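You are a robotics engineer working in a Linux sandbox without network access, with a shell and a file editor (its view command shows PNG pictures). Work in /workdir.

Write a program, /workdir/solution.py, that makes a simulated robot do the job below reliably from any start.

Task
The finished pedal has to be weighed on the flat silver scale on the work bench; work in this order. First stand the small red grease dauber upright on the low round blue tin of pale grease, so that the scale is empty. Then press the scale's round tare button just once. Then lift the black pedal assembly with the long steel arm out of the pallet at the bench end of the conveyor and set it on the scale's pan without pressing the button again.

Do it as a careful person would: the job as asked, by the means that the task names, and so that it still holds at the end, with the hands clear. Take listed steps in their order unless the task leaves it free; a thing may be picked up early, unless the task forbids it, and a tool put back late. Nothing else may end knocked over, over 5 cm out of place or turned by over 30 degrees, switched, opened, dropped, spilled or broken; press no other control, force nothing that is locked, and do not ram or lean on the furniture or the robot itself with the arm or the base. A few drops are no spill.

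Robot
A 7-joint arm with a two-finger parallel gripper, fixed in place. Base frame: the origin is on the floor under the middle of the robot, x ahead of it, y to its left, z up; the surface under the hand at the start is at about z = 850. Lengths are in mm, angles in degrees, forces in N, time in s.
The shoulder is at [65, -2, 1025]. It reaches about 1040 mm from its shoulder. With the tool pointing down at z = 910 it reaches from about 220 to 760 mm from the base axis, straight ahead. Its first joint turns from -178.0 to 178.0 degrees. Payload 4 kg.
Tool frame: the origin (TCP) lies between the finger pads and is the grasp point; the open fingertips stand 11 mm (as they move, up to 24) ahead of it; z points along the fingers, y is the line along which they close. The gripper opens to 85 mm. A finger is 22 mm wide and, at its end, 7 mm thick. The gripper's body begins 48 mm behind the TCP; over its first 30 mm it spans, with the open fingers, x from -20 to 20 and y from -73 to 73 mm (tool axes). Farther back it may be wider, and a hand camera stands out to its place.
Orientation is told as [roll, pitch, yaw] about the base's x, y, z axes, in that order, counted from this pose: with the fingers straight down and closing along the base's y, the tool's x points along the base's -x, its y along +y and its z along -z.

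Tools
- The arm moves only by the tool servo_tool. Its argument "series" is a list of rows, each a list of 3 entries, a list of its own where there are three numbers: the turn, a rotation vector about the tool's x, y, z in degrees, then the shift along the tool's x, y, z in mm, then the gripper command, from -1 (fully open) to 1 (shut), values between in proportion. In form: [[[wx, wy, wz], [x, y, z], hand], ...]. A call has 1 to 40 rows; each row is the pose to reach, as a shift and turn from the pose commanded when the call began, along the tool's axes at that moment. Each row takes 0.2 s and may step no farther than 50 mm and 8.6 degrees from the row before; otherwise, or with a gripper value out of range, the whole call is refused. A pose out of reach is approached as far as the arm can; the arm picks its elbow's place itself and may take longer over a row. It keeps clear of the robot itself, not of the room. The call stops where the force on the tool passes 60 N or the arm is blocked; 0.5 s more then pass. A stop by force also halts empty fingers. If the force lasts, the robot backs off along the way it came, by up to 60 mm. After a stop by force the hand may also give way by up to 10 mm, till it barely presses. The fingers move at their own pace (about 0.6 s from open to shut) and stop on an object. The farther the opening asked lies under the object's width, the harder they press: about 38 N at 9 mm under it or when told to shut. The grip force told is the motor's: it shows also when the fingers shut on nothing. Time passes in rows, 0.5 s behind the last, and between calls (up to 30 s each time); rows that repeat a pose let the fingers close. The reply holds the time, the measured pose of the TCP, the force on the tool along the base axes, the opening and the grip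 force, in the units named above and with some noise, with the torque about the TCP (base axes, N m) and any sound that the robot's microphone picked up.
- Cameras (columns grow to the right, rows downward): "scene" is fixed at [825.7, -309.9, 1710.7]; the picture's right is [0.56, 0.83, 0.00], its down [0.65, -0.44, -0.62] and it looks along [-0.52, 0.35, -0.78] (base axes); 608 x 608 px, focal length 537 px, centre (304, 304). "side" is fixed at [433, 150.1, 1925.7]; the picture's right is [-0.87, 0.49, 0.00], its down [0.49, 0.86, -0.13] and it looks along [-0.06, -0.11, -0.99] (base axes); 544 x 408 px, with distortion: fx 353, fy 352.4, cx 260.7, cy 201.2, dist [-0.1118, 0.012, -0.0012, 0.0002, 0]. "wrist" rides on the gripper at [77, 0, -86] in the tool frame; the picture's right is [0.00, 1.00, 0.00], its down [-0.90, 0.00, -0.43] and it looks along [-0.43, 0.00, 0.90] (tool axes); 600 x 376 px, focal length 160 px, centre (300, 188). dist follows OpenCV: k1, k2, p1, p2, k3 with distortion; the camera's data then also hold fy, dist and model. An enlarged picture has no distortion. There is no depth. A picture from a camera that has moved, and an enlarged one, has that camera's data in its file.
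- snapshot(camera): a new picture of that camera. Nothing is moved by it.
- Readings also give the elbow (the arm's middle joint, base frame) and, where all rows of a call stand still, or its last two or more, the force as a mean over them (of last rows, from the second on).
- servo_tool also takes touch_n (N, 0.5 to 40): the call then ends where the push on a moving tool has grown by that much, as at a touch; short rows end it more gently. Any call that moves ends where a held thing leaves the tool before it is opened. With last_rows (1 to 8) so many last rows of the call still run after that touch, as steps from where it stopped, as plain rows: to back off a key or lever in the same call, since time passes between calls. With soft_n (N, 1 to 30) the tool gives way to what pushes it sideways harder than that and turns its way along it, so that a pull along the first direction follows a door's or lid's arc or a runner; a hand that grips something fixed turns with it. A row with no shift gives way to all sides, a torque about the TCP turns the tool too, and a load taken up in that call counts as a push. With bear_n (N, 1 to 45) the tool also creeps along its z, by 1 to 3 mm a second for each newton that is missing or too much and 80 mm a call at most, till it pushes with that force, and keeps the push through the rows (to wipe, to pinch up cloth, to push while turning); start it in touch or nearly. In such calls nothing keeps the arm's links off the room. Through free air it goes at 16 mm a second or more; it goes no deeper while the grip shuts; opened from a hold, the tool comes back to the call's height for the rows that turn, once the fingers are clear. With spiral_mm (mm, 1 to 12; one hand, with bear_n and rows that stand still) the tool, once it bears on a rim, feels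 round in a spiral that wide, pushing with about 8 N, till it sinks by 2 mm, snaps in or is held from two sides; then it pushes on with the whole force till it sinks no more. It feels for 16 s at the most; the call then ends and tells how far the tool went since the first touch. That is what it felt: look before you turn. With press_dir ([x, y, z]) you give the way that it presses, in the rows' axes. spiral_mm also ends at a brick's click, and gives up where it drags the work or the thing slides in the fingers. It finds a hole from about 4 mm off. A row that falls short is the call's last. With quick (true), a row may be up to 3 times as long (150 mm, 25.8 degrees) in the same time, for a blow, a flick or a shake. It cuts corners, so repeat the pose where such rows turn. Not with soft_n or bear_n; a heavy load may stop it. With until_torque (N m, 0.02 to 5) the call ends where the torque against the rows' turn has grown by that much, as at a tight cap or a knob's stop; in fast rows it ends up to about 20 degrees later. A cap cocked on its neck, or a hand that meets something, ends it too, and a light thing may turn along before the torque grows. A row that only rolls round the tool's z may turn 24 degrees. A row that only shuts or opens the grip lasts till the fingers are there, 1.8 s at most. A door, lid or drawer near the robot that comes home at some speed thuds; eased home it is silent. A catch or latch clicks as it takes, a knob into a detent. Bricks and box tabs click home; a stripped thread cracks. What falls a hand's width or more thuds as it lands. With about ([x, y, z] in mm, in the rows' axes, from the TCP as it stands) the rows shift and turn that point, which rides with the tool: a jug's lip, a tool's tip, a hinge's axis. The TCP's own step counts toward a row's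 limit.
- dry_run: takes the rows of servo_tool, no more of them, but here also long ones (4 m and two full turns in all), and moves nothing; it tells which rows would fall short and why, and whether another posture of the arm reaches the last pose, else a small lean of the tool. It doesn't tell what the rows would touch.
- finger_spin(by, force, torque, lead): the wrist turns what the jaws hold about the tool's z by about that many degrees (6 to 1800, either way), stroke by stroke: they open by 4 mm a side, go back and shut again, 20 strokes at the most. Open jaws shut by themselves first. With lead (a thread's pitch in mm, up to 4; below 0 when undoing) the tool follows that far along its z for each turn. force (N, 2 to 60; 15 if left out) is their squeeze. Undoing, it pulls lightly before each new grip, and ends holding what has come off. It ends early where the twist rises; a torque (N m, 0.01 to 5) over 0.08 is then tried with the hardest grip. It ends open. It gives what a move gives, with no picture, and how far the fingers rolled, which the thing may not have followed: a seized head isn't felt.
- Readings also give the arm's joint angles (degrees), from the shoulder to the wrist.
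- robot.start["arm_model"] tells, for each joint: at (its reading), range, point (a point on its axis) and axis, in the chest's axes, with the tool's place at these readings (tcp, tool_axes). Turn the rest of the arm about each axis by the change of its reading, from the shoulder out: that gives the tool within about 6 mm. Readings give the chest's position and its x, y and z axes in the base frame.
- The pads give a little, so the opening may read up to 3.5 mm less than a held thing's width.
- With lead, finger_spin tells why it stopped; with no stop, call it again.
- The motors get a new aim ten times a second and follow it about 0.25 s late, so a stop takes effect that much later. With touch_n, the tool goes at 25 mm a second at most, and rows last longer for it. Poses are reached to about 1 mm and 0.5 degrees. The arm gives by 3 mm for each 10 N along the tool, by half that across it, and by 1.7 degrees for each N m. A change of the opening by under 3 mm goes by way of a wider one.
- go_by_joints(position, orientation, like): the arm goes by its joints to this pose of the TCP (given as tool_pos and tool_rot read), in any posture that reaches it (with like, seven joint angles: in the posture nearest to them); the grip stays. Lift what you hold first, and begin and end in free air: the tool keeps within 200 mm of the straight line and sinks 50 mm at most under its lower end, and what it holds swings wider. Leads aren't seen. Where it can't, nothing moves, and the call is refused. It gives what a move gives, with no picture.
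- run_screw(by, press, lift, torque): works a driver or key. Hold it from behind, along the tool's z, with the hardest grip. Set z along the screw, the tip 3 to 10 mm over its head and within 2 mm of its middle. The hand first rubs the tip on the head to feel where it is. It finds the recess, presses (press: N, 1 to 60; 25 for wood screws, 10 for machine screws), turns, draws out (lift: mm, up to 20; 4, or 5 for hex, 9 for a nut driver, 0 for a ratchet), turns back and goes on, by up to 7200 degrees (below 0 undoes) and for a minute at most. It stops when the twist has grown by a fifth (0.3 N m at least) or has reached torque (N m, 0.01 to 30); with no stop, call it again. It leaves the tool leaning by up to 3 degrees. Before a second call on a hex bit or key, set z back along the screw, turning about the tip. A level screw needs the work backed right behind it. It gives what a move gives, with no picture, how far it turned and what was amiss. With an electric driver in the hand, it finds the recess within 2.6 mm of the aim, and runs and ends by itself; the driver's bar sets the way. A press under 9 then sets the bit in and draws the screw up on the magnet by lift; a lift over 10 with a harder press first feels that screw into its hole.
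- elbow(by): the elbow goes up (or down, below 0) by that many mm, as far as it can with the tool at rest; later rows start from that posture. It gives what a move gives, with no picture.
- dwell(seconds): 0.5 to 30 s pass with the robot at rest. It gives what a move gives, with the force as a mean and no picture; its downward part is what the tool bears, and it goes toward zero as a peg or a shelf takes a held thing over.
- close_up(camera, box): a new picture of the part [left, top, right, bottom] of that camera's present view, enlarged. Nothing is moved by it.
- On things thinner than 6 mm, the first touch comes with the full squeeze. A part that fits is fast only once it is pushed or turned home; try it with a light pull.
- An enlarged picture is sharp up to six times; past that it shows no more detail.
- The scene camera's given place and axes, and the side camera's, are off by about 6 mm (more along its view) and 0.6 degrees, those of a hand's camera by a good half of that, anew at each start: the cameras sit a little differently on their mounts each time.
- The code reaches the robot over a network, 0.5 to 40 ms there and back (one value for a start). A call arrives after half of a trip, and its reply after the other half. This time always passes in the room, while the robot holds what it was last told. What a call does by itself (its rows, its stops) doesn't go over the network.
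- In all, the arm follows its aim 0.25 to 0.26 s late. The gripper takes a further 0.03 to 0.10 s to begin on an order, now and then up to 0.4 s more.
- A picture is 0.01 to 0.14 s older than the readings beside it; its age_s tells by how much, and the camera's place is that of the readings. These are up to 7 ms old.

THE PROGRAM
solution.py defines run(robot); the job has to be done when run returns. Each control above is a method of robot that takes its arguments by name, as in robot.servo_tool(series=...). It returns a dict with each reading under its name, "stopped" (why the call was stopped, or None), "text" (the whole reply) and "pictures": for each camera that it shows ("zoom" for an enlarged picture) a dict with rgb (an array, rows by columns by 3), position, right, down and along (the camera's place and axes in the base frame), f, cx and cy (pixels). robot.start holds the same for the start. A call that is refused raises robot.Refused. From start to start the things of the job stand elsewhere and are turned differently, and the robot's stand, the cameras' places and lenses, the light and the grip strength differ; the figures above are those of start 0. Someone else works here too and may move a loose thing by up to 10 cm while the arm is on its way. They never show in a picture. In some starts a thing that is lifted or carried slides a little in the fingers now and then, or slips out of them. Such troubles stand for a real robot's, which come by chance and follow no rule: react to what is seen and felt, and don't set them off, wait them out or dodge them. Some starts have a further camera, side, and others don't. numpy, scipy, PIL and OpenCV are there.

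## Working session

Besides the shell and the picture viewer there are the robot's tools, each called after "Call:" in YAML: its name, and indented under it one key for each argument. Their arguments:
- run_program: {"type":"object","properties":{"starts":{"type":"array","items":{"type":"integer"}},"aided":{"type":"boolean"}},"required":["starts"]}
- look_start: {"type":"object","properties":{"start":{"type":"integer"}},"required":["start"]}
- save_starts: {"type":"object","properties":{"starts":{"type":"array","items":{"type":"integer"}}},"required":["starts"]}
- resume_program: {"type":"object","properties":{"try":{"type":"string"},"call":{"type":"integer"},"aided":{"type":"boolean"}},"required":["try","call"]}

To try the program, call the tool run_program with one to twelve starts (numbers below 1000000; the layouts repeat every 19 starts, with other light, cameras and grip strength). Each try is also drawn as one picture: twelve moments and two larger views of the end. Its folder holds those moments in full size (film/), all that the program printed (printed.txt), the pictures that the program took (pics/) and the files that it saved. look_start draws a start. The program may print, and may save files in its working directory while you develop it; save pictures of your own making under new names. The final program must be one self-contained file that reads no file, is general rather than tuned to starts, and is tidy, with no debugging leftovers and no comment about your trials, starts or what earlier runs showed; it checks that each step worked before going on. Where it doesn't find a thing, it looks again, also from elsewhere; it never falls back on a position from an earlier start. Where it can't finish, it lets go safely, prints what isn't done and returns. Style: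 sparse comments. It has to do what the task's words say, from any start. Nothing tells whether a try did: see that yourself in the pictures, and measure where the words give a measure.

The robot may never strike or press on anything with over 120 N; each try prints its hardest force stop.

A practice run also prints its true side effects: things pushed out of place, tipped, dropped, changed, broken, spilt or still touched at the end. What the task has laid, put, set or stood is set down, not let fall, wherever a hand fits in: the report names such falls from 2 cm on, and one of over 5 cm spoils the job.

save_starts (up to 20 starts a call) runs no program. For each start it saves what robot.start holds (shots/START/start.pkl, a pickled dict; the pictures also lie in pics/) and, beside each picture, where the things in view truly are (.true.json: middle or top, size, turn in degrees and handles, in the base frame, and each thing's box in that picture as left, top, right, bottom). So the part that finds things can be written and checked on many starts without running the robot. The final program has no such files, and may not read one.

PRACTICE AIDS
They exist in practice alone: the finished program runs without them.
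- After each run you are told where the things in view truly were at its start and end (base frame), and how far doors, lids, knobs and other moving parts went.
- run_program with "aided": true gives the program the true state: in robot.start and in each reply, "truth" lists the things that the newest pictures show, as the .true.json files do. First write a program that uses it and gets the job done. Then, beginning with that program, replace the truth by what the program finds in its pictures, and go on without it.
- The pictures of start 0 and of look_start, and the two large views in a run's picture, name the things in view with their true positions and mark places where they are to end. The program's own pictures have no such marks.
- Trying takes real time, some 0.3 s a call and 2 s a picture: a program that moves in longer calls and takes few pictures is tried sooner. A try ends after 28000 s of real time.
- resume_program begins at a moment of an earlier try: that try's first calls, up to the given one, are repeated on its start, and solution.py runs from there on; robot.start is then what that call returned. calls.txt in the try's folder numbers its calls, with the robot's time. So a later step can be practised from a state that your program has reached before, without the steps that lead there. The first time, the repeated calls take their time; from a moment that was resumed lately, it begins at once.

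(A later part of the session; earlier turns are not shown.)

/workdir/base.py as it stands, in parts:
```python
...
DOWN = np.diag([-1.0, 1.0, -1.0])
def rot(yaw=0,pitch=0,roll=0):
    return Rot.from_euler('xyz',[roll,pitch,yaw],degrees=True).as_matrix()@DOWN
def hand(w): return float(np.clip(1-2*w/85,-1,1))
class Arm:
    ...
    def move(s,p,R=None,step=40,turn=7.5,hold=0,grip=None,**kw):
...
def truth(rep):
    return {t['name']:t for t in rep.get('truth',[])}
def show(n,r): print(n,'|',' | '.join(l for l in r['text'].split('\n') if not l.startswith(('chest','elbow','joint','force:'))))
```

Call:
resume_program:
  try: "005_start4"
  call: 22
  aided: true

```text
start 4: the program ran to its end; ended at 143 s after 63 calls; force stops 0; side effects: none; picture: runs/007_start4/film.png
truly, at the start (base frame, mm): grease dauber middle [401.0, 510.0, 903.0], turned -19.0 degrees; grease tin middle [199.0, 532.0, 862.0], turned 86.0 degrees; parts scale tare button middle [313.0, 566.0, 869.0], slid to -0.0 (shut 0.0, open 2.0); pedal assembly middle [525.0, -98.0, 955.0], turned 180.0 degrees; parts scale pan top [368.0, 462.0, 868.0], turned 180.0 degrees; pedal arm middle [472.0, 34.0, 992.0], turned to -0.0 degrees (shut 0.0, open 13.0); black block middle [457.0, 97.0, 918.0], turned 180.0 degrees; fixture pallet middle [535.0, 0.0, 921.0], turned 180.0 degrees
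truly, at the end (base frame, mm): grease dauber middle [199.0, 533.0, 909.0], turned -18.0 degrees; grease tin middle [199.0, 532.0, 862.0], turned 86.0 degrees; parts scale tare button middle [313.0, 566.0, 869.0], slid to -0.0 (shut 0.0, open 2.0); pedal assembly middle [525.0, -98.0, 955.0], turned 180.0 degrees; parts scale pan top [368.0, 462.0, 868.0], turned 180.0 degrees; pedal arm middle [472.0, 34.0, 992.0], turned to -0.0 degrees (shut 0.0, open 13.0); fixture pallet middle [535.0, 0.0, 921.0], turned 180.0 degrees; black block middle [457.0, 97.0, 918.0], turned 180.0 degrees
truly, parts that move: parts scale tare button slides from 0 (shut) to 2 (open) mm: -0 at the start, -0 to -0 on the way, -0 at the end; pedal arm turns from 0 (shut) to 13 (open) degrees: -0 at the start, -0 to -0 on the way, -0 at the end
22 -8 -20 [  -7.9  -20.  1016.4] [-0.1, 0.3, 0.3] [-0.01, 0.03, -0.02] 21.6 True
22 -8 10 [  -8.5   10.8 1004.3] [0.3, -0.6, 0.7] [0.0, 0.01, -0.01] 21.6 True
22 -8 30 [ -8.7  31.  996.2] [-0.3, -0.3, 0.9] [-0.02, 0.02, 0.0] 21.6 True
22 -8 45 [ -8.5  45.1 992.1] [-2.7, -0.8, 2.1] [0.02, -0.06, 0.02] 21.1 True
22 -8 55 [ -8.7  55.1 980.3] [-0.3, 0.2, -0.8] [0.0, -0.01, 0.0] 21.8 True
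22 -8 65 [ -9.1  65.2 968. ] [0.2, 0.5, -0.1] [-0.01, 0.01, 0.05] 21.8 True
22 -8 80 [ -9.   79.6 965.7] [-1.4, -0.9, 1.9] [-0.01, -0.07, 0.0] 21.8 False
0 -30 -40 [ -30.2  -40.4 1024.6] [0.5, -0.6, 0.4] [0.01, 0.01, 0.02] 0.1 True
0 -30 0 [ -30.9   -0.7 1008.4] [0.2, 0.0, 1.4] [-0.04, 0.01, 0.01] 0.1 True
0 -30 30 [-33.   30.5 993.7] [-2.8, -0.9, -0.2] [0.05, 0.08, -0.03] 0.1 True
0 -30 50 [-30.1  49.7 981.6] [0.8, -0.6, 1.8] [0.02, -0.05, 0.0] 0.1 True
0 -30 70 [-30.8  70.6 981.9] [-1.0, 0.2, -0.1] [-0.01, -0.01, -0.04] 0.1 True
0 32 -65 [  31.6  -64.3 1036.9] [0.1, -0.1, 0.6] [0.02, 0.01, 0.0] 0.1 True
0 32 -20 [  30.9  -19.9 1009.8] [0.2, 0.5, 0.3] [0.02, -0.03, 0.01] 0.1 True
0 32 25 [  31.7   25.2 1023.1] [-0.4, -0.1, 0.4] [-0.06, 0.02, 0.0] 0.1 True
0 32 65 [  31.8   65.5 1018. ] [0.0, -0.9, 0.6] [0.01, 0.0, -0.03] 0.1 True
0 32 85 [ 31.1  85.7 972.4] [1.0, -0.7, 0.1] [-0.01, 0.12, -0.01] 0.1 True
0 -8 -40 [  -8.4  -38.9 1036.1] [-0.2, 1.1, 2.1] [0.0, 0.01, -0.02] 0.1 True
0 -8 0 [  -8.    -0.1 1026.4] [-0.6, 0.3, 0.8] [-0.03, 0.0, -0.04] 0.1 True
0 -8 30 [  -8.2   30.2 1022.3] [0.0, 0.6, 0.6] [0.02, -0.02, -0.01] 0.1 True
0 -8 60 [  -8.2   60.6 1023.2] [-1.2, -0.2, 1.1] [0.0, 0.0, -0.03] 0.1 True
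```

```bash
cd /workdir; cat base.py > solution.py; cat >> solution.py <<'E'
def run(robot):
    a=Arm(robot,hand(24)); P=np.array([525,-98,955.])
    g=P+[-8,48,38]
    show('over',a.move([g[0],g[1],1040],rot(-90),hold=2))
    show('down',a.move(g,step=4,touch_n=8))
    show('shut',a.move(a.p,grip=1,hold=4))
    robot.snapshot(camera='wrist')
    for k in (3,3,3,3,3,3,3,5,5,10,10):
        r=a.move(a.p+[0,0,k],step=3,hold=4);show('lift',r)
        T=truth(robot.snapshot(camera='wrist'));t=T.get('pedal assembly'); print('   ',a.p,t['centre'],t['tilt'],t['yaw'],T['pedal arm']['handles'],T['pedal arm']['pivot'])
        if r['stopped']: break
    robot.snapshot(camera='scene')
E
```

```text
(no output)
```

Call:
resume_program:
  try: "005_start4"
  call: 22
  aided: true

```text
start 4: the program ran to its end; ended at 61 s after 27 calls; force stops 0; side effects: none; picture: runs/008_start4/film.png
truly, at the start (base frame, mm): grease dauber middle [401.0, 510.0, 903.0], turned -19.0 degrees; grease tin middle [199.0, 532.0, 862.0], turned 86.0 degrees; parts scale tare button middle [313.0, 566.0, 869.0], slid to -0.0 (shut 0.0, open 2.0); pedal assembly middle [525.0, -98.0, 955.0], turned 180.0 degrees; parts scale pan top [368.0, 462.0, 868.0], turned 180.0 degrees; pedal arm middle [472.0, 34.0, 992.0], turned to -0.0 degrees (shut 0.0, open 13.0); black block middle [457.0, 97.0, 918.0], turned 180.0 degrees; fixture pallet middle [535.0, 0.0, 921.0], turned 180.0 degrees
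truly, at the end (base frame, mm): grease dauber middle [199.0, 533.0, 909.0], turned -18.0 degrees; grease tin middle [199.0, 532.0, 862.0], turned 86.0 degrees; parts scale tare button middle [313.0, 566.0, 869.0], slid to -0.0 (shut 0.0, open 2.0); pedal assembly middle [524.0, -98.0, 955.0], turned 180.0 degrees; parts scale pan top [368.0, 462.0, 868.0], turned 180.0 degrees; pedal arm middle [471.0, 34.0, 992.0], turned to -0.0 degrees (shut 0.0, open 13.0); fixture pallet middle [534.0, 0.0, 921.0], turned 180.0 degrees; black block middle [456.0, 97.0, 918.0], turned 180.0 degrees
truly, parts that move: parts scale tare button slides from 0 (shut) to 2 (open) mm: -0 at the start, -0 to -0 on the way, -0 at the end; pedal arm turns from 0 (shut) to 13 (open) degrees: -0 at the start, -0 to -0 on the way, -0 at the end
0, 181.0, 1027.0]] [515.0, -163.0, 998.0]
lift | t: 49.1 | tool_pos: [516.4, -49.6, 996.2] | tool_rot: [0.4, -0.2, -90.1] | mean force: [2.5, 0.3, -17.47] | wrist_torque: [-0.16, -0.5, -0.02] | grip_width: 11.9 | finger_force: 35.4
    [ 517.  -50. 1005.] [524.0, -98.0, 958.0] 1 180.0 [[390.0, 181.0, 1028.0]] [515.0, -163.0, 1000.0]
lift | t: 50.7 | tool_pos: [516.2, -49.6, 996.4] | tool_rot: [0.4, -0.3, -90.0] | mean force: [3.23, 0.39, -22.72] | wrist_torque: [-0.18, -0.6, 0.01] | grip_width: 11.9 | finger_force: 36.0
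    [ 517.  -50. 1008.] [524.0, -98.0, 958.0] 1 180.0 [[389.0, 181.0, 1028.0]] [515.0, -163.0, 1000.0]
lift | t: 52.2 | tool_pos: [516.0, -49.4, 996.6] | tool_rot: [0.4, -0.4, -90.1] | mean force: [5.13, -1.11, -28.07] | wrist_torque: [-0.18, -0.73, 0.03] | grip_width: 11.9 | finger_force: 35.6
    [ 517.  -50. 1011.] [524.0, -98.0, 958.0] 1 180.0 [[389.0, 181.0, 1027.0]] [515.0, -163.0, 1001.0]
lift | t: 53.8 | tool_pos: [515.7, -49.1, 996.8] | tool_rot: [0.4, -0.4, -90.1] | mean force: [6.26, -1.23, -32.4] | wrist_torque: [-0.21, -0.78, -0.02] | grip_width: 11.9 | finger_force: 36.1
    [ 517.  -50. 1014.] [524.0, -98.0, 959.0] 2 180.0 [[389.0, 181.0, 1027.0]] [514.0, -163.0, 1001.0]
lift | t: 55.6 | tool_pos: [515.9, -49.3, 999.2] | tool_rot: [0.3, -0.1, -90.1] | mean force: [6.93, -0.68, -36.54] | wrist_torque: [-0.08, -0.83, -0.02] | grip_width: 11.9 | finger_force: 35.7
    [ 517.  -50. 1019.] [523.0, -98.0, 959.0] 2 180.0 [[389.0, 181.0, 1027.0]] [514.0, -162.0, 1001.0]
lift | t: 57.4 | tool_pos: [515.2, -49.0, 1003.6] | tool_rot: [0.2, -0.1, -90.0] | mean force: [5.81, -0.26, -36.78] | wrist_torque: [-0.01, -0.74, -0.02] | grip_width: 12.4 | finger_force: 36.2
    [ 517.  -50. 1024.] [523.0, -98.0, 959.0] 2 180.0 [[388.0, 182.0, 1026.0]] [514.0, -162.0, 1002.0]
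lift | t: 59.6 | tool_pos: [514.4, -48.7, 1016.7] | tool_rot: [-0.5, 0.0, -90.1] | mean force: [3.75, -0.34, -37.41] | wrist_torque: [0.01, -0.27, 0.02] | grip_width: 12.0 | finger_force: 36.1
    [ 517.  -50. 1034.] [522.0, -97.0, 960.0] 2 180.0 [[387.0, 182.0, 1025.0]] [513.0, -162.0, 1002.0]
lift | t: 61.2 | tool_pos: [518.9, -51.4, 1053.2] | tool_rot: [1.2, -0.1, -90.1] | mean force: [-2.39, -0.91, 2.89] | wrist_torque: [0.0, -0.04, 0.02] | grip_width: 0.0 | finger_force: 27.6 | stopped in row 6: the held thing left the tool; the commanded pose is now the measured one
    [ 518.9  -51.4 1053.2] [524.0, -98.0, 955.0] 0 180.0 [[391.0, 180.0, 1029.0]] [516.0, -163.0, 997.0]
```

```bash
cd /workdir; cat runs/008_start4/printed.txt
```

```text
over | t: 38.0 | tool_pos: [516.7, -49.8, 1041.7] | tool_rot: [0.1, 0.0, -90.0] | mean force: [-0.03, 0.27, -0.31] | wrist_torque: [-0.01, -0.01, 0.0] | grip_width: 23.6 | finger_force: 0.0
down | t: 41.0 | tool_pos: [516.0, -50.3, 994.1] | tool_rot: [0.1, 0.0, -90.1] | wrist_torque: [-0.01, -0.06, -0.03] | grip_width: 23.0 | finger_force: 0.1
shut | t: 42.7 | tool_pos: [517.8, -49.7, 993.5] | tool_rot: [0.3, 0.0, -90.0] | mean force: [2.1, -0.69, 0.54] | wrist_torque: [0.03, -0.24, -0.02] | grip_width: 11.9 | finger_force: 35.4
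lift | t: 44.3 | tool_pos: [517.8, -49.7, 993.6] | tool_rot: [0.3, -0.1, -90.1] | mean force: [4.76, -1.22, -4.99] | wrist_torque: [-0.15, 0.01, 0.06] | grip_width: 11.9 | finger_force: 35.7
    [517. -50. 996.] [525.0, -98.0, 955.0] 0 180.0 [[392.0, 180.0, 1029.0]] [517.0, -163.0, 997.0]
lift | t: 45.9 | tool_pos: [517.6, -49.7, 993.7] | tool_rot: [0.3, -0.1, -90.0] | mean force: [4.94, -1.44, -10.21] | wrist_torque: [-0.03, -0.23, 0.04] | grip_width: 11.9 | finger_force: 35.3
    [517. -50. 999.] [525.0, -98.0, 955.0] 0 180.0 [[392.0, 180.0, 1029.0]] [517.0, -163.0, 997.0]
lift | t: 47.5 | tool_pos: [516.6, -49.3, 994.8] | tool_rot: [0.4, -0.2, -90.1] | mean force: [3.24, -0.68, -13.92] | wrist_torque: [-0.1, -0.38, 0.01] | grip_width: 11.9 | finger_force: 35.7
    [ 517.  -50. 1002.] [524.0, -98.0, 956.0] 1 180.0 [[390.0, 181.0, 1027.0]] [515.0, -163.0, 998.0]
lift | t: 49.1 | tool_pos: [516.4, -49.6, 996.2] | tool_rot: [0.4, -0.2, -90.1] | mean force: [2.5, 0.3, -17.47] | wrist_torque: [-0.16, -0.5, -0.02] | grip_width: 11.9 | finger_force: 35.4
    [ 517.  -50. 1005.] [524.0, -98.0, 958.0] 1 180.0 [[390.0, 181.0, 1028.0]] [515.0, -163.0, 1000.0]
lift | t: 50.7 | tool_pos: [516.2, -49.6, 996.4] | tool_rot: [0.4, -0.3, -90.0] | mean force: [3.23, 0.39, -22.72] | wrist_torque: [-0.18, -0.6, 0.01] | grip_width: 11.9 | finger_force: 36.0
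    [ 517.  -50. 1008.] [524.0, -98.0, 958.0] 1 180.0 [[389.0, 181.0, 1028.0]] [515.0, -163.0, 1000.0]
lift | t: 52.2 | tool_pos: [516.0, -49.4, 996.6] | tool_rot: [0.4, -0.4, -90.1] | mean force: [5.13, -1.11, -28.07] | wrist_torque: [-0.18, -0.73, 0.03] | grip_width: 11.9 | finger_force: 35.6
    [ 517.  -50. 1011.] [524.0, -98.0, 958.0] 1 180.0 [[389.0, 181.0, 1027.0]] [515.0, -163.0, 1001.0]
lift | t: 53.8 | tool_pos: [515.7, -49.1, 996.8] | tool_rot: [0.4, -0.4, -90.1] | mean force: [6.26, -1.23, -32.4] | wrist_torque: [-0.21, -0.78, -0.02] | grip_width: 11.9 | finger_force: 36.1
    [ 517.  -50. 1014.] [524.0, -98.0, 959.0] 2 180.0 [[389.0, 181.0, 1027.0]] [514.0, -163.0, 1001.0]
lift | t: 55.6 | tool_pos: [515.9, -49.3, 999.2] | tool_rot: [0.3, -0.1, -90.1] | mean force: [6.93, -0.68, -36.54] | wrist_torque: [-0.08, -0.83, -0.02] | grip_width: 11.9 | finger_force: 35.7
    [ 517.  -50. 1019.] [523.0, -98.0, 959.0] 2 180.0 [[389.0, 181.0, 1027.0]] [514.0, -162.0, 1001.0]
lift | t: 57.4 | tool_pos: [515.2, -49.0, 1003.6] | tool_rot: [0.2, -0.1, -90.0] | mean force: [5.81, -0.26, -36.78] | wrist_torque: [-0.01, -0.74, -0.02] | grip_width: 12.4 | finger_force: 36.2
    [ 517.  -50. 1024.] [523.0, -98.0, 959.0] 2 180.0 [[388.0, 182.0, 1026.0]] [514.0, -162.0, 1002.0]
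lift | t: 59.6 | tool_pos: [514.4, -48.7, 1016.7] | tool_rot: [-0.5, 0.0, -90.1] | mean force: [3.75, -0.34, -37.41] | wrist_torque: [0.01, -0.27, 0.02] | grip_width: 12.0 | finger_force: 36.1
    [ 517.  -50. 1034.] [522.0, -97.0, 960.0] 2 180.0 [[387.0, 182.0, 1025.0]] [513.0, -162.0, 1002.0]
lift | t: 61.2 | tool_pos: [518.9, -51.4, 1053.2] | tool_rot: [1.2, -0.1, -90.1] | mean force: [-2.39, -0.91, 2.89] | wrist_torque: [0.0, -0.04, 0.02] | grip_width: 0.0 | finger_force: 27.6 | stopped in row 6: the held thing left the tool; the commanded pose is now the measured one
    [ 518.9  -51.4 1053.2] [524.0, -98.0, 955.0] 0 180.0 [[391.0, 180.0, 1029.0]] [516.0, -163.0, 997.0]
```

```bash
cd /workdir; cat base.py > solution.py; cat >> solution.py <<'E'
def run(robot):
    a=Arm(robot,hand(24)); P=np.array([525,-98,955.])
    for y,pitch in [(66,1.5),(66,3),(80,1.5)]:
        print('=====',y,pitch)
        g=P+[-7,y,30]
        a.move([g[0],g[1],1040],rot(-90),hold=2,grip=hand(24))
        a.move(g,step=4,touch_n=8)
        show('shut',a.move(a.p,grip=1,hold=4))
        p0=a.p.copy()
        for k in (6,9,12,15,18,24,35):
            r=a.move(p0+[0,0,k],rot(-90,pitch*min(1,k/9)),step=3,hold=4);show('lift',r)
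            T=truth(robot.close_up(camera='scene',box=[40,250,340,400]));t=T.get('pedal assembly'); print('   ',a.p,t['centre'],t['tilt'],t['yaw'],T['pedal arm']['handles'],T['pedal arm']['pivot'])
            if r['stopped'] or r['force'][2]<-28: break
        else:
            show('w',robot.dwell(seconds=2)); return
        a.move(p0,rot(-90),step=3,hold=2)
        a.move(p0,grip=hand(24),hold=2)
        a.move([g[0],g[1],1040])
E
```

```text
(no output)
```

Call:
resume_program:
  try: "005_start4"
  call: 22
  aided: true

```text
start 4: the program ran to its end; ended at 58 s after 18 calls; force stops 0; side effects: pedal arm is still touched; picture: runs/009_start4/film.png
truly, at the start (base frame, mm): grease dauber middle [401.0, 510.0, 903.0], turned -19.0 degrees; grease tin middle [199.0, 532.0, 862.0], turned 86.0 degrees; parts scale tare button middle [313.0, 566.0, 869.0], slid to -0.0 (shut 0.0, open 2.0); pedal assembly middle [525.0, -98.0, 955.0], turned 180.0 degrees; parts scale pan top [368.0, 462.0, 868.0], turned 180.0 degrees; pedal arm middle [472.0, 34.0, 992.0], turned to -0.0 degrees (shut 0.0, open 13.0); black block middle [457.0, 97.0, 918.0], turned 180.0 degrees; fixture pallet middle [535.0, 0.0, 921.0], turned 180.0 degrees
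truly, at the end (base frame, mm): grease dauber middle [199.0, 533.0, 909.0], turned -18.0 degrees; grease tin middle [199.0, 532.0, 862.0], turned 86.0 degrees; parts scale tare button middle [313.0, 566.0, 869.0], slid to -0.0 (shut 0.0, open 2.0); pedal assembly middle [525.0, -97.0, 987.0], turned 180.0 degrees; parts scale pan top [368.0, 462.0, 868.0], turned 180.0 degrees; pedal arm middle [472.0, 34.0, 1027.0], turned to -0.0 degrees (shut 0.0, open 13.0); fixture pallet middle [535.0, 0.0, 921.0], turned 180.0 degrees; black block middle [457.0, 97.0, 918.0], turned 180.0 degrees
truly, parts that move: parts scale tare button slides from 0 (shut) to 2 (open) mm: -0 at the start, -0 to -0 on the way, -0 at the end; pedal arm turns from 0 (shut) to 13 (open) degrees: -0 at the start, -0 to -0 on the way, -0 at the end
===== 66 1.5
shut | t: 42.9 | tool_pos: [518.1, -31.8, 986.7] | tool_rot: [0.1, 0.0, -90.0] | mean force: [1.56, -0.04, 0.38] | wrist_torque: [0.01, 0.15, -0.02] | grip_width: 11.9 | finger_force: 35.8
lift | t: 44.6 | tool_pos: [517.6, -32.8, 987.9] | tool_rot: [-0.1, 0.9, -90.0] | mean force: [0.64, -0.63, -10.78] | wrist_torque: [-0.17, -0.06, 0.02] | grip_width: 11.9 | finger_force: 36.2
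    [518. -32. 991.] [525.0, -98.0, 956.0] 1 180.0 [[391.0, 180.0, 1031.0]] [516.0, -164.0, 998.0]
lift | t: 46.5 | tool_pos: [517.4, -32.9, 989.8] | tool_rot: [-0.1, 1.1, -90.0] | mean force: [-1.22, -2.91, -15.23] | wrist_torque: [-0.03, -0.07, 0.07] | grip_width: 11.9 | finger_force: 36.1
    [518. -32. 994.] [525.0, -99.0, 958.0] 1 180.0 [[391.0, 179.0, 1033.0]] [516.0, -164.0, 999.0]
lift | t: 48.1 | tool_pos: [517.1, -33.1, 993.0] | tool_rot: [0.1, 1.3, -90.0] | mean force: [-1.35, -3.2, -15.73] | wrist_torque: [-0.12, -0.06, 0.08] | grip_width: 11.9 | finger_force: 35.6
    [518. -32. 997.] [524.0, -99.0, 960.0] 1 180.0 [[391.0, 179.0, 1036.0]] [516.0, -164.0, 1002.0]
lift | t: 49.7 | tool_pos: [517.2, -33.7, 995.1] | tool_rot: [0.1, 1.5, -90.0] | mean force: [-0.69, -3.53, -16.09] | wrist_torque: [-0.06, -0.15, 0.03] | grip_width: 11.9 | finger_force: 36.1
    [ 518.  -32. 1000.] [524.0, -99.0, 963.0] 1 180.0 [[391.0, 178.0, 1039.0]] [516.0, -165.0, 1003.0]
lift | t: 51.2 | tool_pos: [517.1, -33.4, 998.8] | tool_rot: [0.1, 1.6, -90.0] | mean force: [-0.6, -3.04, -15.95] | wrist_torque: [-0.03, -0.12, 0.06] | grip_width: 11.9 | finger_force: 36.1
    [ 518.  -32. 1003.] [524.0, -99.0, 966.0] 1 180.0 [[391.0, 178.0, 1043.0]] [516.0, -165.0, 1007.0]
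lift | t: 53.0 | tool_pos: [517.9, -31.3, 1010.7] | tool_rot: [0.2, 1.8, -90.0] | mean force: [-0.03, -0.48, -14.3] | wrist_torque: [0.19, -0.16, -0.01] | grip_width: 11.9 | finger_force: 36.2
    [ 518.  -32. 1009.] [525.0, -97.0, 978.0] 1 180.0 [[392.0, 180.0, 1055.0]] [517.0, -163.0, 1018.0]
lift | t: 55.2 | tool_pos: [518.3, -31.3, 1020.4] | tool_rot: [0.2, 1.8, -90.0] | mean force: [0.16, -0.05, -14.22] | wrist_torque: [0.17, -0.21, 0.03] | grip_width: 11.9 | finger_force: 35.8
    [ 518.  -32. 1020.] [525.0, -97.0, 987.0] 1 180.0 [[392.0, 180.0, 1065.0]] [517.0, -163.0, 1028.0]
w | t: 57.8 | tool_pos: [518.3, -31.3, 1020.4] | tool_rot: [0.2, 1.8, -90.0] | mean force: [0.01, -0.01, -14.51] | wrist_torque: [0.19, -0.14, -0.03] | grip_width: 11.9 | finger_force: 35.6
```

```bash
cd /workdir; cat runs/009_start4/printed.txt | cut -c1-200
```

```text
===== 66 1.5
shut | t: 42.9 | tool_pos: [518.1, -31.8, 986.7] | tool_rot: [0.1, 0.0, -90.0] | mean force: [1.56, -0.04, 0.38] | wrist_torque: [0.01, 0.15, -0.02] | grip_width: 11.9 | finger_force: 35.8
lift | t: 44.6 | tool_pos: [517.6, -32.8, 987.9] | tool_rot: [-0.1, 0.9, -90.0] | mean force: [0.64, -0.63, -10.78] | wrist_torque: [-0.17, -0.06, 0.02] | grip_width: 11.9 | finger_force: 36.2
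    [518. -32. 991.] [525.0, -98.0, 956.0] 1 180.0 [[391.0, 180.0, 1031.0]] [516.0, -164.0, 998.0]
lift | t: 46.5 | tool_pos: [517.4, -32.9, 989.8] | tool_rot: [-0.1, 1.1, -90.0] | mean force: [-1.22, -2.91, -15.23] | wrist_torque: [-0.03, -0.07, 0.07] | grip_width: 11.9 | finger_force: 36.1
    [518. -32. 994.] [525.0, -99.0, 958.0] 1 180.0 [[391.0, 179.0, 1033.0]] [516.0, -164.0, 999.0]
lift | t: 48.1 | tool_pos: [517.1, -33.1, 993.0] | tool_rot: [0.1, 1.3, -90.0] | mean force: [-1.35, -3.2, -15.73] | wrist_torque: [-0.12, -0.06, 0.08] | grip_width: 11.9 | finger_force: 35.6
    [518. -32. 997.] [524.0, -99.0, 960.0] 1 180.0 [[391.0, 179.0, 1036.0]] [516.0, -164.0, 1002.0]
lift | t: 49.7 | tool_pos: [517.2, -33.7, 995.1] | tool_rot: [0.1, 1.5, -90.0] | mean force: [-0.69, -3.53, -16.09] | wrist_torque: [-0.06, -0.15, 0.03] | grip_width: 11.9 | finger_force: 36.1
    [ 518.  -32. 1000.] [524.0, -99.0, 963.0] 1 180.0 [[391.0, 178.0, 1039.0]] [516.0, -165.0, 1003.0]
lift | t: 51.2 | tool_pos: [517.1, -33.4, 998.8] | tool_rot: [0.1, 1.6, -90.0] | mean force: [-0.6, -3.04, -15.95] | wrist_torque: [-0.03, -0.12, 0.06] | grip_width: 11.9 | finger_force: 36.1
    [ 518.  -32. 1003.] [524.0, -99.0, 966.0] 1 180.0 [[391.0, 178.0, 1043.0]] [516.0, -165.0, 1007.0]
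lift | t: 53.0 | tool_pos: [517.9, -31.3, 1010.7] | tool_rot: [0.2, 1.8, -90.0] | mean force: [-0.03, -0.48, -14.3] | wrist_torque: [0.19, -0.16, -0.01] | grip_width: 11.9 | finger_force: 36.2
    [ 518.  -32. 1009.] [525.0, -97.0, 978.0] 1 180.0 [[392.0, 180.0, 1055.0]] [517.0, -163.0, 1018.0]
lift | t: 55.2 | tool_pos: [518.3, -31.3, 1020.4] | tool_rot: [0.2, 1.8, -90.0] | mean force: [0.16, -0.05, -14.22] | wrist_torque: [0.17, -0.21, 0.03] | grip_width: 11.9 | finger_force: 35.8
    [ 518.  -32. 1020.] [525.0, -97.0, 987.0] 1 180.0 [[392.0, 180.0, 1065.0]] [517.0, -163.0, 1028.0]
w | t: 57.8 | tool_pos: [518.3, -31.3, 1020.4] | tool_rot: [0.2, 1.8, -90.0] | mean force: [0.01, -0.01, -14.51] | wrist_torque: [0.19, -0.14, -0.03] | grip_width: 11.9 | finger_force: 35.6
```

```bash
cd /workdir; cat > aided.py <<'E'
SH=np.array([60,0,1025.])
def tool(yaw,tilt=0,roll=0):
    return Rot.from_euler('ZYX',[yaw,-tilt,roll],degrees=True).as_matrix()@DOWN
def reach(p,R):
    return np.linalg.norm(np.array(p)-309.5*R[:,2]-SH)
def azim(p): return np.degrees(np.arctan2(p[1],p[0]-60))
def lean(*ps):
    for t in range(0,40,2):
        if all(reach(p,tool(azim(p)-30,t))<695 for p in ps): return t
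    return 40
def run(robot):
    a=Arm(robot); K={}; data=[]
    def upd(r,name):
        T=truth(r)
        for n in ['grease dauber','grease tin','parts scale pan','parts scale tare button','pedal assembly']:
            if n in T:
                c=np.array(T[n].get('centre',T[n].get('top')))
                if n in K and np.linalg.norm(c-K[n])>3: print('   moved',n,K[n],c,T[n].get('tilt'),T[n].get('yaw'),'at',name,a.last['t'],'tcp',a.mp)
                K[n]=c
        return T
    def shot(name,X=None,half=100):
        if X is None: r=robot.snapshot(camera='wrist')
        else:
            d=a.mR.T@(np.array(X)-a.mp)-[77,0,-86]; z=d@[-.4305,0,.9026]
            uv=np.array([300+160.4*d[1]/z,188+160.4*(d@[-.9026,0,-.4305])/z]); h=min(188,half*160.4/z)
            u=np.clip(uv[0],h*1.596,600-h*1.596); v=np.clip(uv[1],h,376-h)
            r=robot.close_up(camera='wrist',box=[int(max(0,u-h*1.596)),int(max(0,v-h)),int(min(600,u+h*1.596)),int(min(376,v+h))])
        T=upd(r,name)
        data.append(dict(name=name,pic=list(r['pictures'].values())[0],truth=r.get('truth'),p=a.mp.copy(),R=a.mR.copy(),w=a.last['grip_width']))
        pickle.dump(data,open('data.pkl','wb'))
        return T
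    def mv(n,*x,**k):
        r=a.move(*x,**k)
        odd=[l for l in r['text'].split('\n') if l.startswith(('heard','stopped','out of'))]
        print(n,r['t'],a.mp,r.get('mean force',r['force']),r['wrist_torque'],r['grip_width'],r['finger_force'],[o[:70] for o in odd])
        return r
    upd(robot.start,'start')
    mv('up',[a.p[0],a.p[1],max(a.p[2],1130)])
    p=np.array([360,400,1130.]); mv('survey',p,tool(10,0)); shot('survey')
    for attempt in range(3):
        D=K['grease dauber'];G=K['grease tin']; t=lean(D+[0,0,100],G+[0,0,130])
        R=tool(azim(D)-30,t)
        mv('hover',D+[0,0,22]-100*R[:,2],R,grip=hand(70),hold=1); shot('dauber_far')
        if np.linalg.norm(K['grease dauber']-D)>5: continue
        mv('near',D+[0,0,22]-50*R[:,2],R,step=20,hold=1); shot('dauber_near',D,70)
        if np.linalg.norm(K['grease dauber']-D)>5: continue
        mv('down',D+[0,0,20],step=15,hold=1); shot('dauber_in',D,70)
        mv('shut',a.p,grip=1,hold=3)
        r=mv('lift',a.p+[0,0,30],step=10,hold=2); shot('dauber_held')
        if r['grip_width']<10: print('LOST'); return
        for k in range(3):
            G=K['grease tin']
            r=mv('go',[G[0],G[1],a.p[2]],tool(azim(G)-30,t),step=25,hold=2); shot('tin_held')
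            if np.linalg.norm(K['grease tin']-G)<5: break
        if r['grip_width']<10: print('LOST'); return
        mv('touch',a.p-[0,0,45],step=2,touch_n=3); shot('set')
        mv('open',a.p,grip=hand(60),hold=2)
        mv('up',a.p-70*a.R[:,2],step=20); shot('placed')
        break
    for k in range(3):
        B=K['parts scale tare button']; t=lean(B+[0,0,130]); R=tool(azim(B)-30,t)
        mv('hover',[B[0],B[1],1000],R,hold=1); shot('scale_far')
        if np.linalg.norm(K['parts scale tare button']-B)<5: break
    B=K['parts scale tare button'];R=tool(azim(B)-30,lean(B+[0,0,40]))
    mv('near',B+[0,0,25]-22*R[:,2],R,grip=1,hold=2); shot('button_near',B,60)
    mv('press',a.p-[0,0,32],step=1.5,touch_n=8)
    mv('up',a.p+[0,0,100],step=20); shot('pressed')
    P=K['pedal assembly']; g=P+[-7,55,32]
    mv('up',[a.p[0]*0.8,a.p[1]*0.8,1100])
    R=tool(-90,-15)
    mv('over',[g[0],g[1]-40,1120],R,grip=hand(70),hold=1); shot('pedal_far')
    shot('pedal_farz',P+[0,40,20],130)
    P=K['pedal assembly']; g=P+[-7,55,32]
    mv('over',g-60*R[:,2],R,grip=hand(24),hold=2); shot('pedal_near')
    mv('down',g,step=4,touch_n=8)
    mv('shut',a.p,grip=1,hold=3); p0=a.p.copy()
    R2=Rot.from_euler('y',1.3,degrees=True).as_matrix()@R
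    for k in (6,12,18,26):
        r=mv('lift',p0+[0,0,k],R2,step=3,hold=3)
        if r['stopped'] or r['force'][2]<-28: print('JAM/LOST'); shot('jam'); return
    shot('pedal_held')
    r=mv('lift',p0+[0,0,130],step=15,hold=3); shot('pedal_high')
    if r['grip_width']<5: print('LOST'); return
    S=K['parts scale pan']
    for k in range(3):
        S=K['parts scale pan'];q=S+[-7,55-22,90]
        r=mv('carry',[q[0],q[1],1010 if k else 1060] if k else [q[0],q[1]-60,1100],step=25,hold=3); shot('pedal_over')
        if r['grip_width']<5: print('LOST'); return
        if k and np.linalg.norm(K['parts scale pan']-S)<5: break
    mv('lower',q+[0,0,20],step=10,hold=2); shot('pedal_low')
    mv('touch',q-[0,0,15],step=2,touch_n=12)
    mv('open',a.p,grip=hand(26),hold=2)
    mv('up',a.p-70*a.R[:,2],step=10); mv('open',a.p,grip=-1,hold=1); shot('end')
E
cat base.py aided.py > solution.py
```

```text
(no output)
```

Call:
run_program:
  starts: [0,1,2,3,5,6,7,8,9,10,14,15]
  aided: true

```text
start 0: the program ran to its end; ended at 49 s after 41 calls; force stops 0; side effects: pedal was dropped, not set down; pedal assembly was let fall 5 cm into its place; picture: runs/010_start0/film.png
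truly, at the start (base frame, mm): grease dauber middle [490.0, 379.0, 903.0], turned -51.0 degrees; grease tin middle [291.0, 404.0, 862.0], turned 108.0 degrees; parts scale tare button middle [395.0, 433.0, 869.0], slid to -0.0 (shut 0.0, open 2.0); pedal assembly middle [575.0, -198.0, 955.0], turned 180.0 degrees; parts scale pan top [450.0, 329.0, 868.0], turned 180.0 degrees; parts bin middle [80.0, 440.0, 885.0], turned 180.0 degrees; cap screw middle [115.0, 441.0, 859.0], turned -12.0 degrees; cap screw middle [69.0, 421.0, 859.0], turned 98.0 degrees; cap screw middle [82.0, 464.0, 859.0], turned 112.0 degrees; cap screw middle [93.0, 479.0, 859.0], turned -70.0 degrees; cap screw middle [98.0, 503.0, 859.0], turned -82.0 degrees; line direction switch middle [-75.0, 450.0, 947.0], turned to -40.0 degrees (shut -40.0, open 40.0); cap screw middle [46.0, 483.0, 859.0], turned 4.0 degrees; parts scale middle [450.0, 347.0, 859.0], turned 180.0 degrees; pivot bush middle [116.0, 628.0, 864.0], turned 139.0 degrees; ram switch middle [-170.0, 450.0, 947.0], turned to -40.0 degrees (shut -40.0, open 40.0)
truly, at the end (base frame, mm): grease dauber middle [291.0, 404.0, 909.0], turned -32.0 degrees; grease tin middle [291.0, 404.0, 862.0], turned 108.0 degrees; parts scale tare button middle [395.0, 433.0, 869.0], slid to -0.0 (shut 0.0, open 2.0); pedal assembly middle [585.0, -191.0, 972.0], turned -177.0 degrees; parts scale pan top [450.0, 329.0, 868.0], turned 180.0 degrees; pedal arm middle [530.0, -58.0, 1002.0], turned to -0.0 degrees (shut 0.0, open 13.0); black block middle [507.0, -3.0, 918.0], turned 180.0 degrees; fixture pallet middle [585.0, -100.0, 921.0], turned 180.0 degrees
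truly, parts that move: parts scale tare button slides from 0 (shut) to 2 (open) mm: -0 at the start, -0 to 1.6 on the way, -0 at the end; line direction switch turns from -40 (shut) to 40 (open) degrees: -40 at the start, -40 to -40 on the way, -40 at the end; ram switch turns from -40 (shut) to 40 (open) degrees: -40 at the start, -40 to -40 on the way, -40 at the end; pedal arm turns from 0 (shut) to 13 (open) degrees: -0 at the start, -0 to -0 on the way, -0 at the end
490.  379.9 922.6] [0.07, -0.05, 0.06] [0.05, -0.01, 0.0] 22.0 37.7 []
lift 10.5 [489.9 379.6 952.8] [0.15, 0.2, 0.07] [0.0, 0.01, 0.0] 22.0 38.0 []
   moved grease dauber [490. 379. 903.] [490. 380. 933.] 0 -51.0 at dauber_held 10.5 tcp [489.9 379.6 952.8]
go 13.2 [291.1 404.8 952.5] [-0.49, 0.04, -0.11] [-0.02, -0.02, 0.0] 22.0 37.8 []
   moved grease dauber [490. 380. 933.] [291. 405. 933.] 0 -32.0 at tin_held 13.2 tcp [291.1 404.8 952.5]
touch 16.6 [290.7 404.3 928.7] [0.2, 0.5, 1.1] [0.02, 0.0, -0.03] 22.0 37.3 ['stopped in row 14: the force on the tool changed by as much as was ask']
   moved grease dauber [291. 405. 933.] [291. 404. 909.] 0 -32.0 at set 16.6 tcp [290.7 404.3 928.7]
open 18.2 [290.7 404.3 928.8] [-0.09, 0.02, -0.03] [0.0, -0.04, -0.01] 60.4 0.1 []
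up 19.5 [292.4 404.4 999.9] [-0.4, -0.1, -0.4] [0.01, 0.01, 0.03] 60.4 0.1 []
hover 21.0 [ 395.5  434.5 1002.4] [0.2, -0.2, 0.8] [-0.02, 0.01, -0.01] 60.4 0.1 []
near 22.6 [394.6 432.1 915.5] [0.3, -0.05, -0.79] [0.0, 0.0, 0.02] 0.0 29.6 []
press 27.3 [395.1 434.1 892.7] [-0.8, 0.3, 2.3] [-0.02, 0.0, 0.02] 0.0 28.0 ['heard: click', 'stopped in row 21: the force on the tool changed by as much as was ask']
up 28.9 [395.5 432.  991.7] [0.2, 0.1, -0.2] [0.04, 0.02, 0.03] 0.0 29.8 []
up 30.4 [ 315.7  347.8 1099. ] [0.8, 1.0, -0.2] [0.0, 0.0, 0.01] 0.0 29.6 []
over 34.3 [ 567.1 -184.2 1121.7] [-0.7, 0.7, 0.5] [0.0, -0.02, 0.02] 70.4 0.0 []
over 35.7 [ 567.4 -159.5 1046.1] [-0.05, -0.03, -0.83] [0.01, -0.02, 0.02] 24.6 0.1 []
down 38.3 [ 568.2 -150.9 1017.7] [-0.1, 0.3, 0.6] [-0.02, 0.02, 0.01] 24.1 0.0 ['stopped in row 10: the force on the tool changed by as much as was ask']
shut 40.0 [ 568.  -151.1 1017.6] [-0.68, -0.37, 0.33] [0.07, 0.19, 0.08] 12.0 37.7 []
lift 41.5 [ 568.3 -150.7 1018. ] [0.28, -1.14, -12.6] [-0.15, -0.1, 0.03] 12.0 38.1 []
lift 44.0 [ 567.9 -150.8 1029.7] [-1.21, 0.68, -14.21] [0.05, -0.15, 0.02] 12.0 37.3 []
lift 45.6 [ 568.1 -150.6 1035.3] [-0.18, 0.03, -14.49] [-0.12, -0.18, 0.0] 12.0 37.6 []
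lift 47.3 [ 568.5 -150.9 1043.2] [-0.14, 0.29, -14.41] [-0.12, -0.15, 0.01] 12.0 37.8 []
   moved pedal assembly [ 575. -198.  955.] [ 576. -198.  981.] 1 180.0 at pedal_held 47.3 tcp [ 568.5 -150.9 1043.2]
lift 49.1 [ 566.3 -151.8 1130.2] [-0.1, 0.2, -0.6] [-0.04, -0.02, 0.0] 0.1 28.3 ['stopped in row 7: the held thing left the tool; the commanded pose is ']
   moved pedal assembly [ 576. -198.  981.] [ 585. -191.  972.] 10 -177.0 at pedal_high 49.1 tcp [ 566.3 -151.8 1130.2]
LOST

start 1: the program ran to its end; ended at 53 s after 39 calls; force stops 0; side effects: none; picture: runs/010_start1/film.png
truly, at the start (base frame, mm): grease dauber middle [439.0, 442.0, 903.0], turned 171.0 degrees; grease tin middle [183.0, 316.0, 862.0], turned 9.0 degrees; parts scale tare button middle [345.0, 546.0, 869.0], slid to -0.0 (shut 0.0, open 2.0); pedal assembly middle [525.0, -198.0, 955.0], turned 180.0 degrees; parts scale pan top [400.0, 442.0, 868.0], turned 180.0 degrees; pedal arm middle [472.0, -66.0, 992.0], turned to -0.0 degrees (shut 0.0, open 13.0); black block middle [457.0, -3.0, 918.0], turned 180.0 degrees; fixture pallet middle [535.0, -100.0, 921.0], turned 180.0 degrees
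truly, at the end (base frame, mm): grease dauber middle [183.0, 317.0, 909.0], turned -169.0 degrees; grease tin middle [183.0, 316.0, 862.0], turned 9.0 degrees; parts scale tare button middle [345.0, 546.0, 869.0], slid to -0.0 (shut 0.0, open 2.0); pedal assembly middle [525.0, -198.0, 955.0], turned -180.0 degrees; parts scale pan top [400.0, 442.0, 868.0], turned 180.0 degrees; pedal arm middle [472.0, -66.0, 992.0], turned to -0.0 degrees (shut 0.0, open 13.0); fixture pallet middle [535.0, -100.0, 921.0], turned 180.0 degrees; black block middle [457.0, -3.0, 918.0], turned 180.0 degrees
truly, parts that move: parts scale tare button slides from 0 (shut) to 2 (open) mm: -0 at the start, -0 to 1.5 on the way, -0 at the end; pedal arm turns from 0 (shut) to 13 (open) degrees: -0 at the start, -0 to -0 on the way, -0 at the end; line direction switch turns from -40 (shut) to 40 (open) degrees: -40 at the start, -40 to -40 on the way, -40 at the end
98.9 1129.9] [-0.2, -0.2, -1.0] [0.01, -0.01, -0.02] 85.4 0.1 []
hover 8.9 [ 436.9  441.7 1025.8] [0.1, 0.2, -1.1] [0.0, -0.01, -0.04] 70.1 0.0 []
near 11.0 [438.  442.4 977.1] [1.1, 0.5, -0.2] [-0.01, 0.0, -0.01] 70.5 0.2 []
down 12.6 [438.6 442.7 922.6] [0.0, 0.0, 0.3] [0.01, 0.01, -0.02] 69.9 0.1 []
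shut 14.3 [438.8 442.7 923.2] [0.12, 0.04, 0.01] [0.0, 0.02, 0.02] 21.8 25.6 []
lift 15.8 [438.2 442.  953.7] [-0.42, 0.11, -0.04] [-0.01, 0.01, -0.02] 21.8 25.8 []
   moved grease dauber [439. 442. 903.] [439. 442. 933.] 0 171.0 at dauber_held 15.8 tcp [438.2 442.  953.7]
go 19.2 [182.2 315.6 953.3] [0.08, -0.21, -0.39] [-0.01, -0.01, 0.01] 21.8 26.2 []
   moved grease dauber [439. 442. 933.] [182. 316. 933.] 0 -169.0 at tin_held 19.2 tcp [182.2 315.6 953.3]
touch 22.6 [183.1 316.5 929.2] [-1.0, -0.5, 0.5] [-0.03, 0.02, 0.0] 21.8 26.1 ['stopped in row 15: the force on the tool changed by as much as was ask']
   moved grease dauber [182. 316. 933.] [183. 317. 909.] 0 -169.0 at set 22.6 tcp [183.1 316.5 929.2]
open 24.2 [183.1 316.5 929.2] [-0.24, 0.1, 0.05] [0.0, 0.02, 0.01] 60.9 0.1 []
up 25.7 [182.  315.5 997.8] [-0.2, 0.4, 0.7] [-0.03, 0.0, -0.03] 60.9 0.0 []
hover 28.0 [ 344.4  546.1 1000.2] [-1.2, -0.3, -0.5] [0.0, 0.02, 0.0] 60.2 0.0 []
near 29.6 [344.1 547.2 916.1] [0.16, 0.13, -0.34] [-0.01, 0.0, 0.0] 0.2 20.6 []
press 34.3 [343.8 546.2 892.8] [0.1, -0.1, 2.0] [-0.01, 0.0, -0.01] 0.2 15.9 ['heard: click', 'stopped in row 21: the force on the tool changed by as much as was ask']
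up 35.8 [344.1 547.3 991.8] [-0.7, 0.4, -1.2] [0.0, 0.01, 0.04] 0.2 21.0 []
up 37.4 [ 274.5  436.2 1100.1] [0.2, -0.4, 0.6] [0.0, 0.01, -0.04] 0.2 21.6 []
over 41.6 [ 519.8 -183.2 1119.9] [0.2, 0.6, -1.0] [0.02, -0.03, -0.01] 70.1 0.1 []
over 43.0 [ 519.1 -157.1 1044.8] [0.16, 0.16, -0.84] [-0.03, -0.01, 0.03] 24.7 0.0 []
down 45.5 [ 517.8 -150.7 1017.6] [0.7, -0.7, 0.3] [-0.01, 0.03, -0.04] 24.7 0.3 ['stopped in row 10: the force on the tool changed by as much as was ask']
shut 47.0 [ 517.9 -151.2 1017.5] [1.62, -0.57, 0.06] [-0.05, -0.14, 0.04] 11.9 25.3 []
lift 48.6 [ 518.2 -151.  1017.9] [2.49, -2.33, -11.11] [-0.09, -0.14, 0.09] 11.9 25.6 []
lift 50.1 [ 516.8 -150.2 1021.7] [-2.59, 0.94, -19.26] [0.02, -0.07, 0.13] 11.9 26.0 []
lift 51.6 [ 516.8 -149.8 1023.4] [-4.18, 0.94, -25.23] [0.11, 0.04, 0.03] 11.9 25.7 []
lift 52.7 [ 520.  -151.2 1047.7] [0.4, 0.3, 0.1] [0.01, -0.01, 0.0] 0.1 21.5 ['stopped in row 3: the held thing left the tool; the commanded pose is ']
JAM/LOST

start 2: the program ran to its end; ended at 49 s after 41 calls; force stops 0; side effects: pedal was dropped, not set down; pedal assembly was let fall 8 cm into its place; picture: runs/010_start2/film.png
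truly, at the start (base frame, mm): grease dauber middle [430.0, 470.0, 903.0], turned 155.0 degrees; grease tin middle [175.0, 419.0, 862.0], turned 109.0 degrees; parts scale tare button middle [345.0, 638.0, 869.0], slid to -0.0 (shut 0.0, open 2.0); pedal assembly middle [525.0, -98.0, 955.0], turned 180.0 degrees; parts scale pan top [400.0, 534.0, 868.0], turned 180.0 degrees; pedal arm middle [472.0, 34.0, 992.0], turned to -0.0 degrees (shut 0.0, open 13.0); black block middle [457.0, 97.0, 918.0], turned 180.0 degrees; fixture pallet middle [535.0, 0.0, 921.0], turned 180.0 degrees
truly, at the end (base frame, mm): grease dauber middle [174.0, 419.0, 909.0], turned 178.0 degrees; grease tin middle [175.0, 419.0, 862.0], turned 109.0 degrees; parts scale tare button middle [345.0, 638.0, 869.0], slid to -0.0 (shut 0.0, open 2.0); pedal assembly middle [563.0, -117.0, 968.0], turned -169.0 degrees; parts scale pan top [400.0, 534.0, 868.0], turned 180.0 degrees; pedal arm middle [486.0, 6.0, 993.0], turned to -0.0 degrees (shut 0.0, open 13.0); fixture pallet middle [535.0, 0.0, 921.0], turned 180.0 degrees; black block middle [457.0, 97.0, 918.0], turned 180.0 degrees
truly, parts that move: parts scale tare button slides from 0 (shut) to 2 (open) mm: -0 at the start, -0 to 1.4 on the way, -0 at the end; pedal arm turns from 0 (shut) to 13 (open) degrees: -0 at the start, -0 to -0 on the way, -0 at the end; line direction switch turns from -40 (shut) to 40 (open) degrees: -40 at the start, -40 to -40 on the way, -40 at the end
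 8.9 [430.2 470.6 925.2] [0.11, 0.09, 1.28] [-0.02, 0.01, 0.0] 21.5 23.0 []
lift 10.4 [429.4 470.6 954. ] [0.02, -0.09, 0.31] [-0.02, -0.01, 0.02] 21.5 22.6 []
   moved grease dauber [430. 470. 903.] [429. 470. 932.] 0 155.0 at dauber_held 10.4 tcp [429.4 470.6 954. ]
go 13.6 [175.  417.8 952.7] [-0.24, 0.02, -0.17] [0.0, 0.02, 0.04] 21.5 22.8 []
   moved grease dauber [429. 470. 932.] [175. 417. 931.] 0 178.0 at tin_held 13.6 tcp [175.  417.8 952.7]
touch 16.8 [174.5 418.9 930.9] [-0.4, -0.5, 0.2] [-0.05, 0.01, -0.02] 21.5 22.5 ['stopped in row 13: the force on the tool changed by as much as was ask']
   moved grease dauber [175. 417. 931.] [174. 419. 909.] 0 178.0 at set 16.8 tcp [174.5 418.9 930.9]
open 18.3 [174.5 418.9 930.9] [-0.17, -0.09, -0.01] [0.03, 0.0, 0.01] 60.4 0.0 []
up 19.7 [ 174.1  418.8 1001.2] [0.1, 0.5, -0.6] [0.0, 0.01, -0.03] 60.4 0.1 []
hover 21.8 [345.6 636.9 999.7] [0.7, -0.4, -0.3] [0.01, -0.01, 0.04] 60.0 0.0 []
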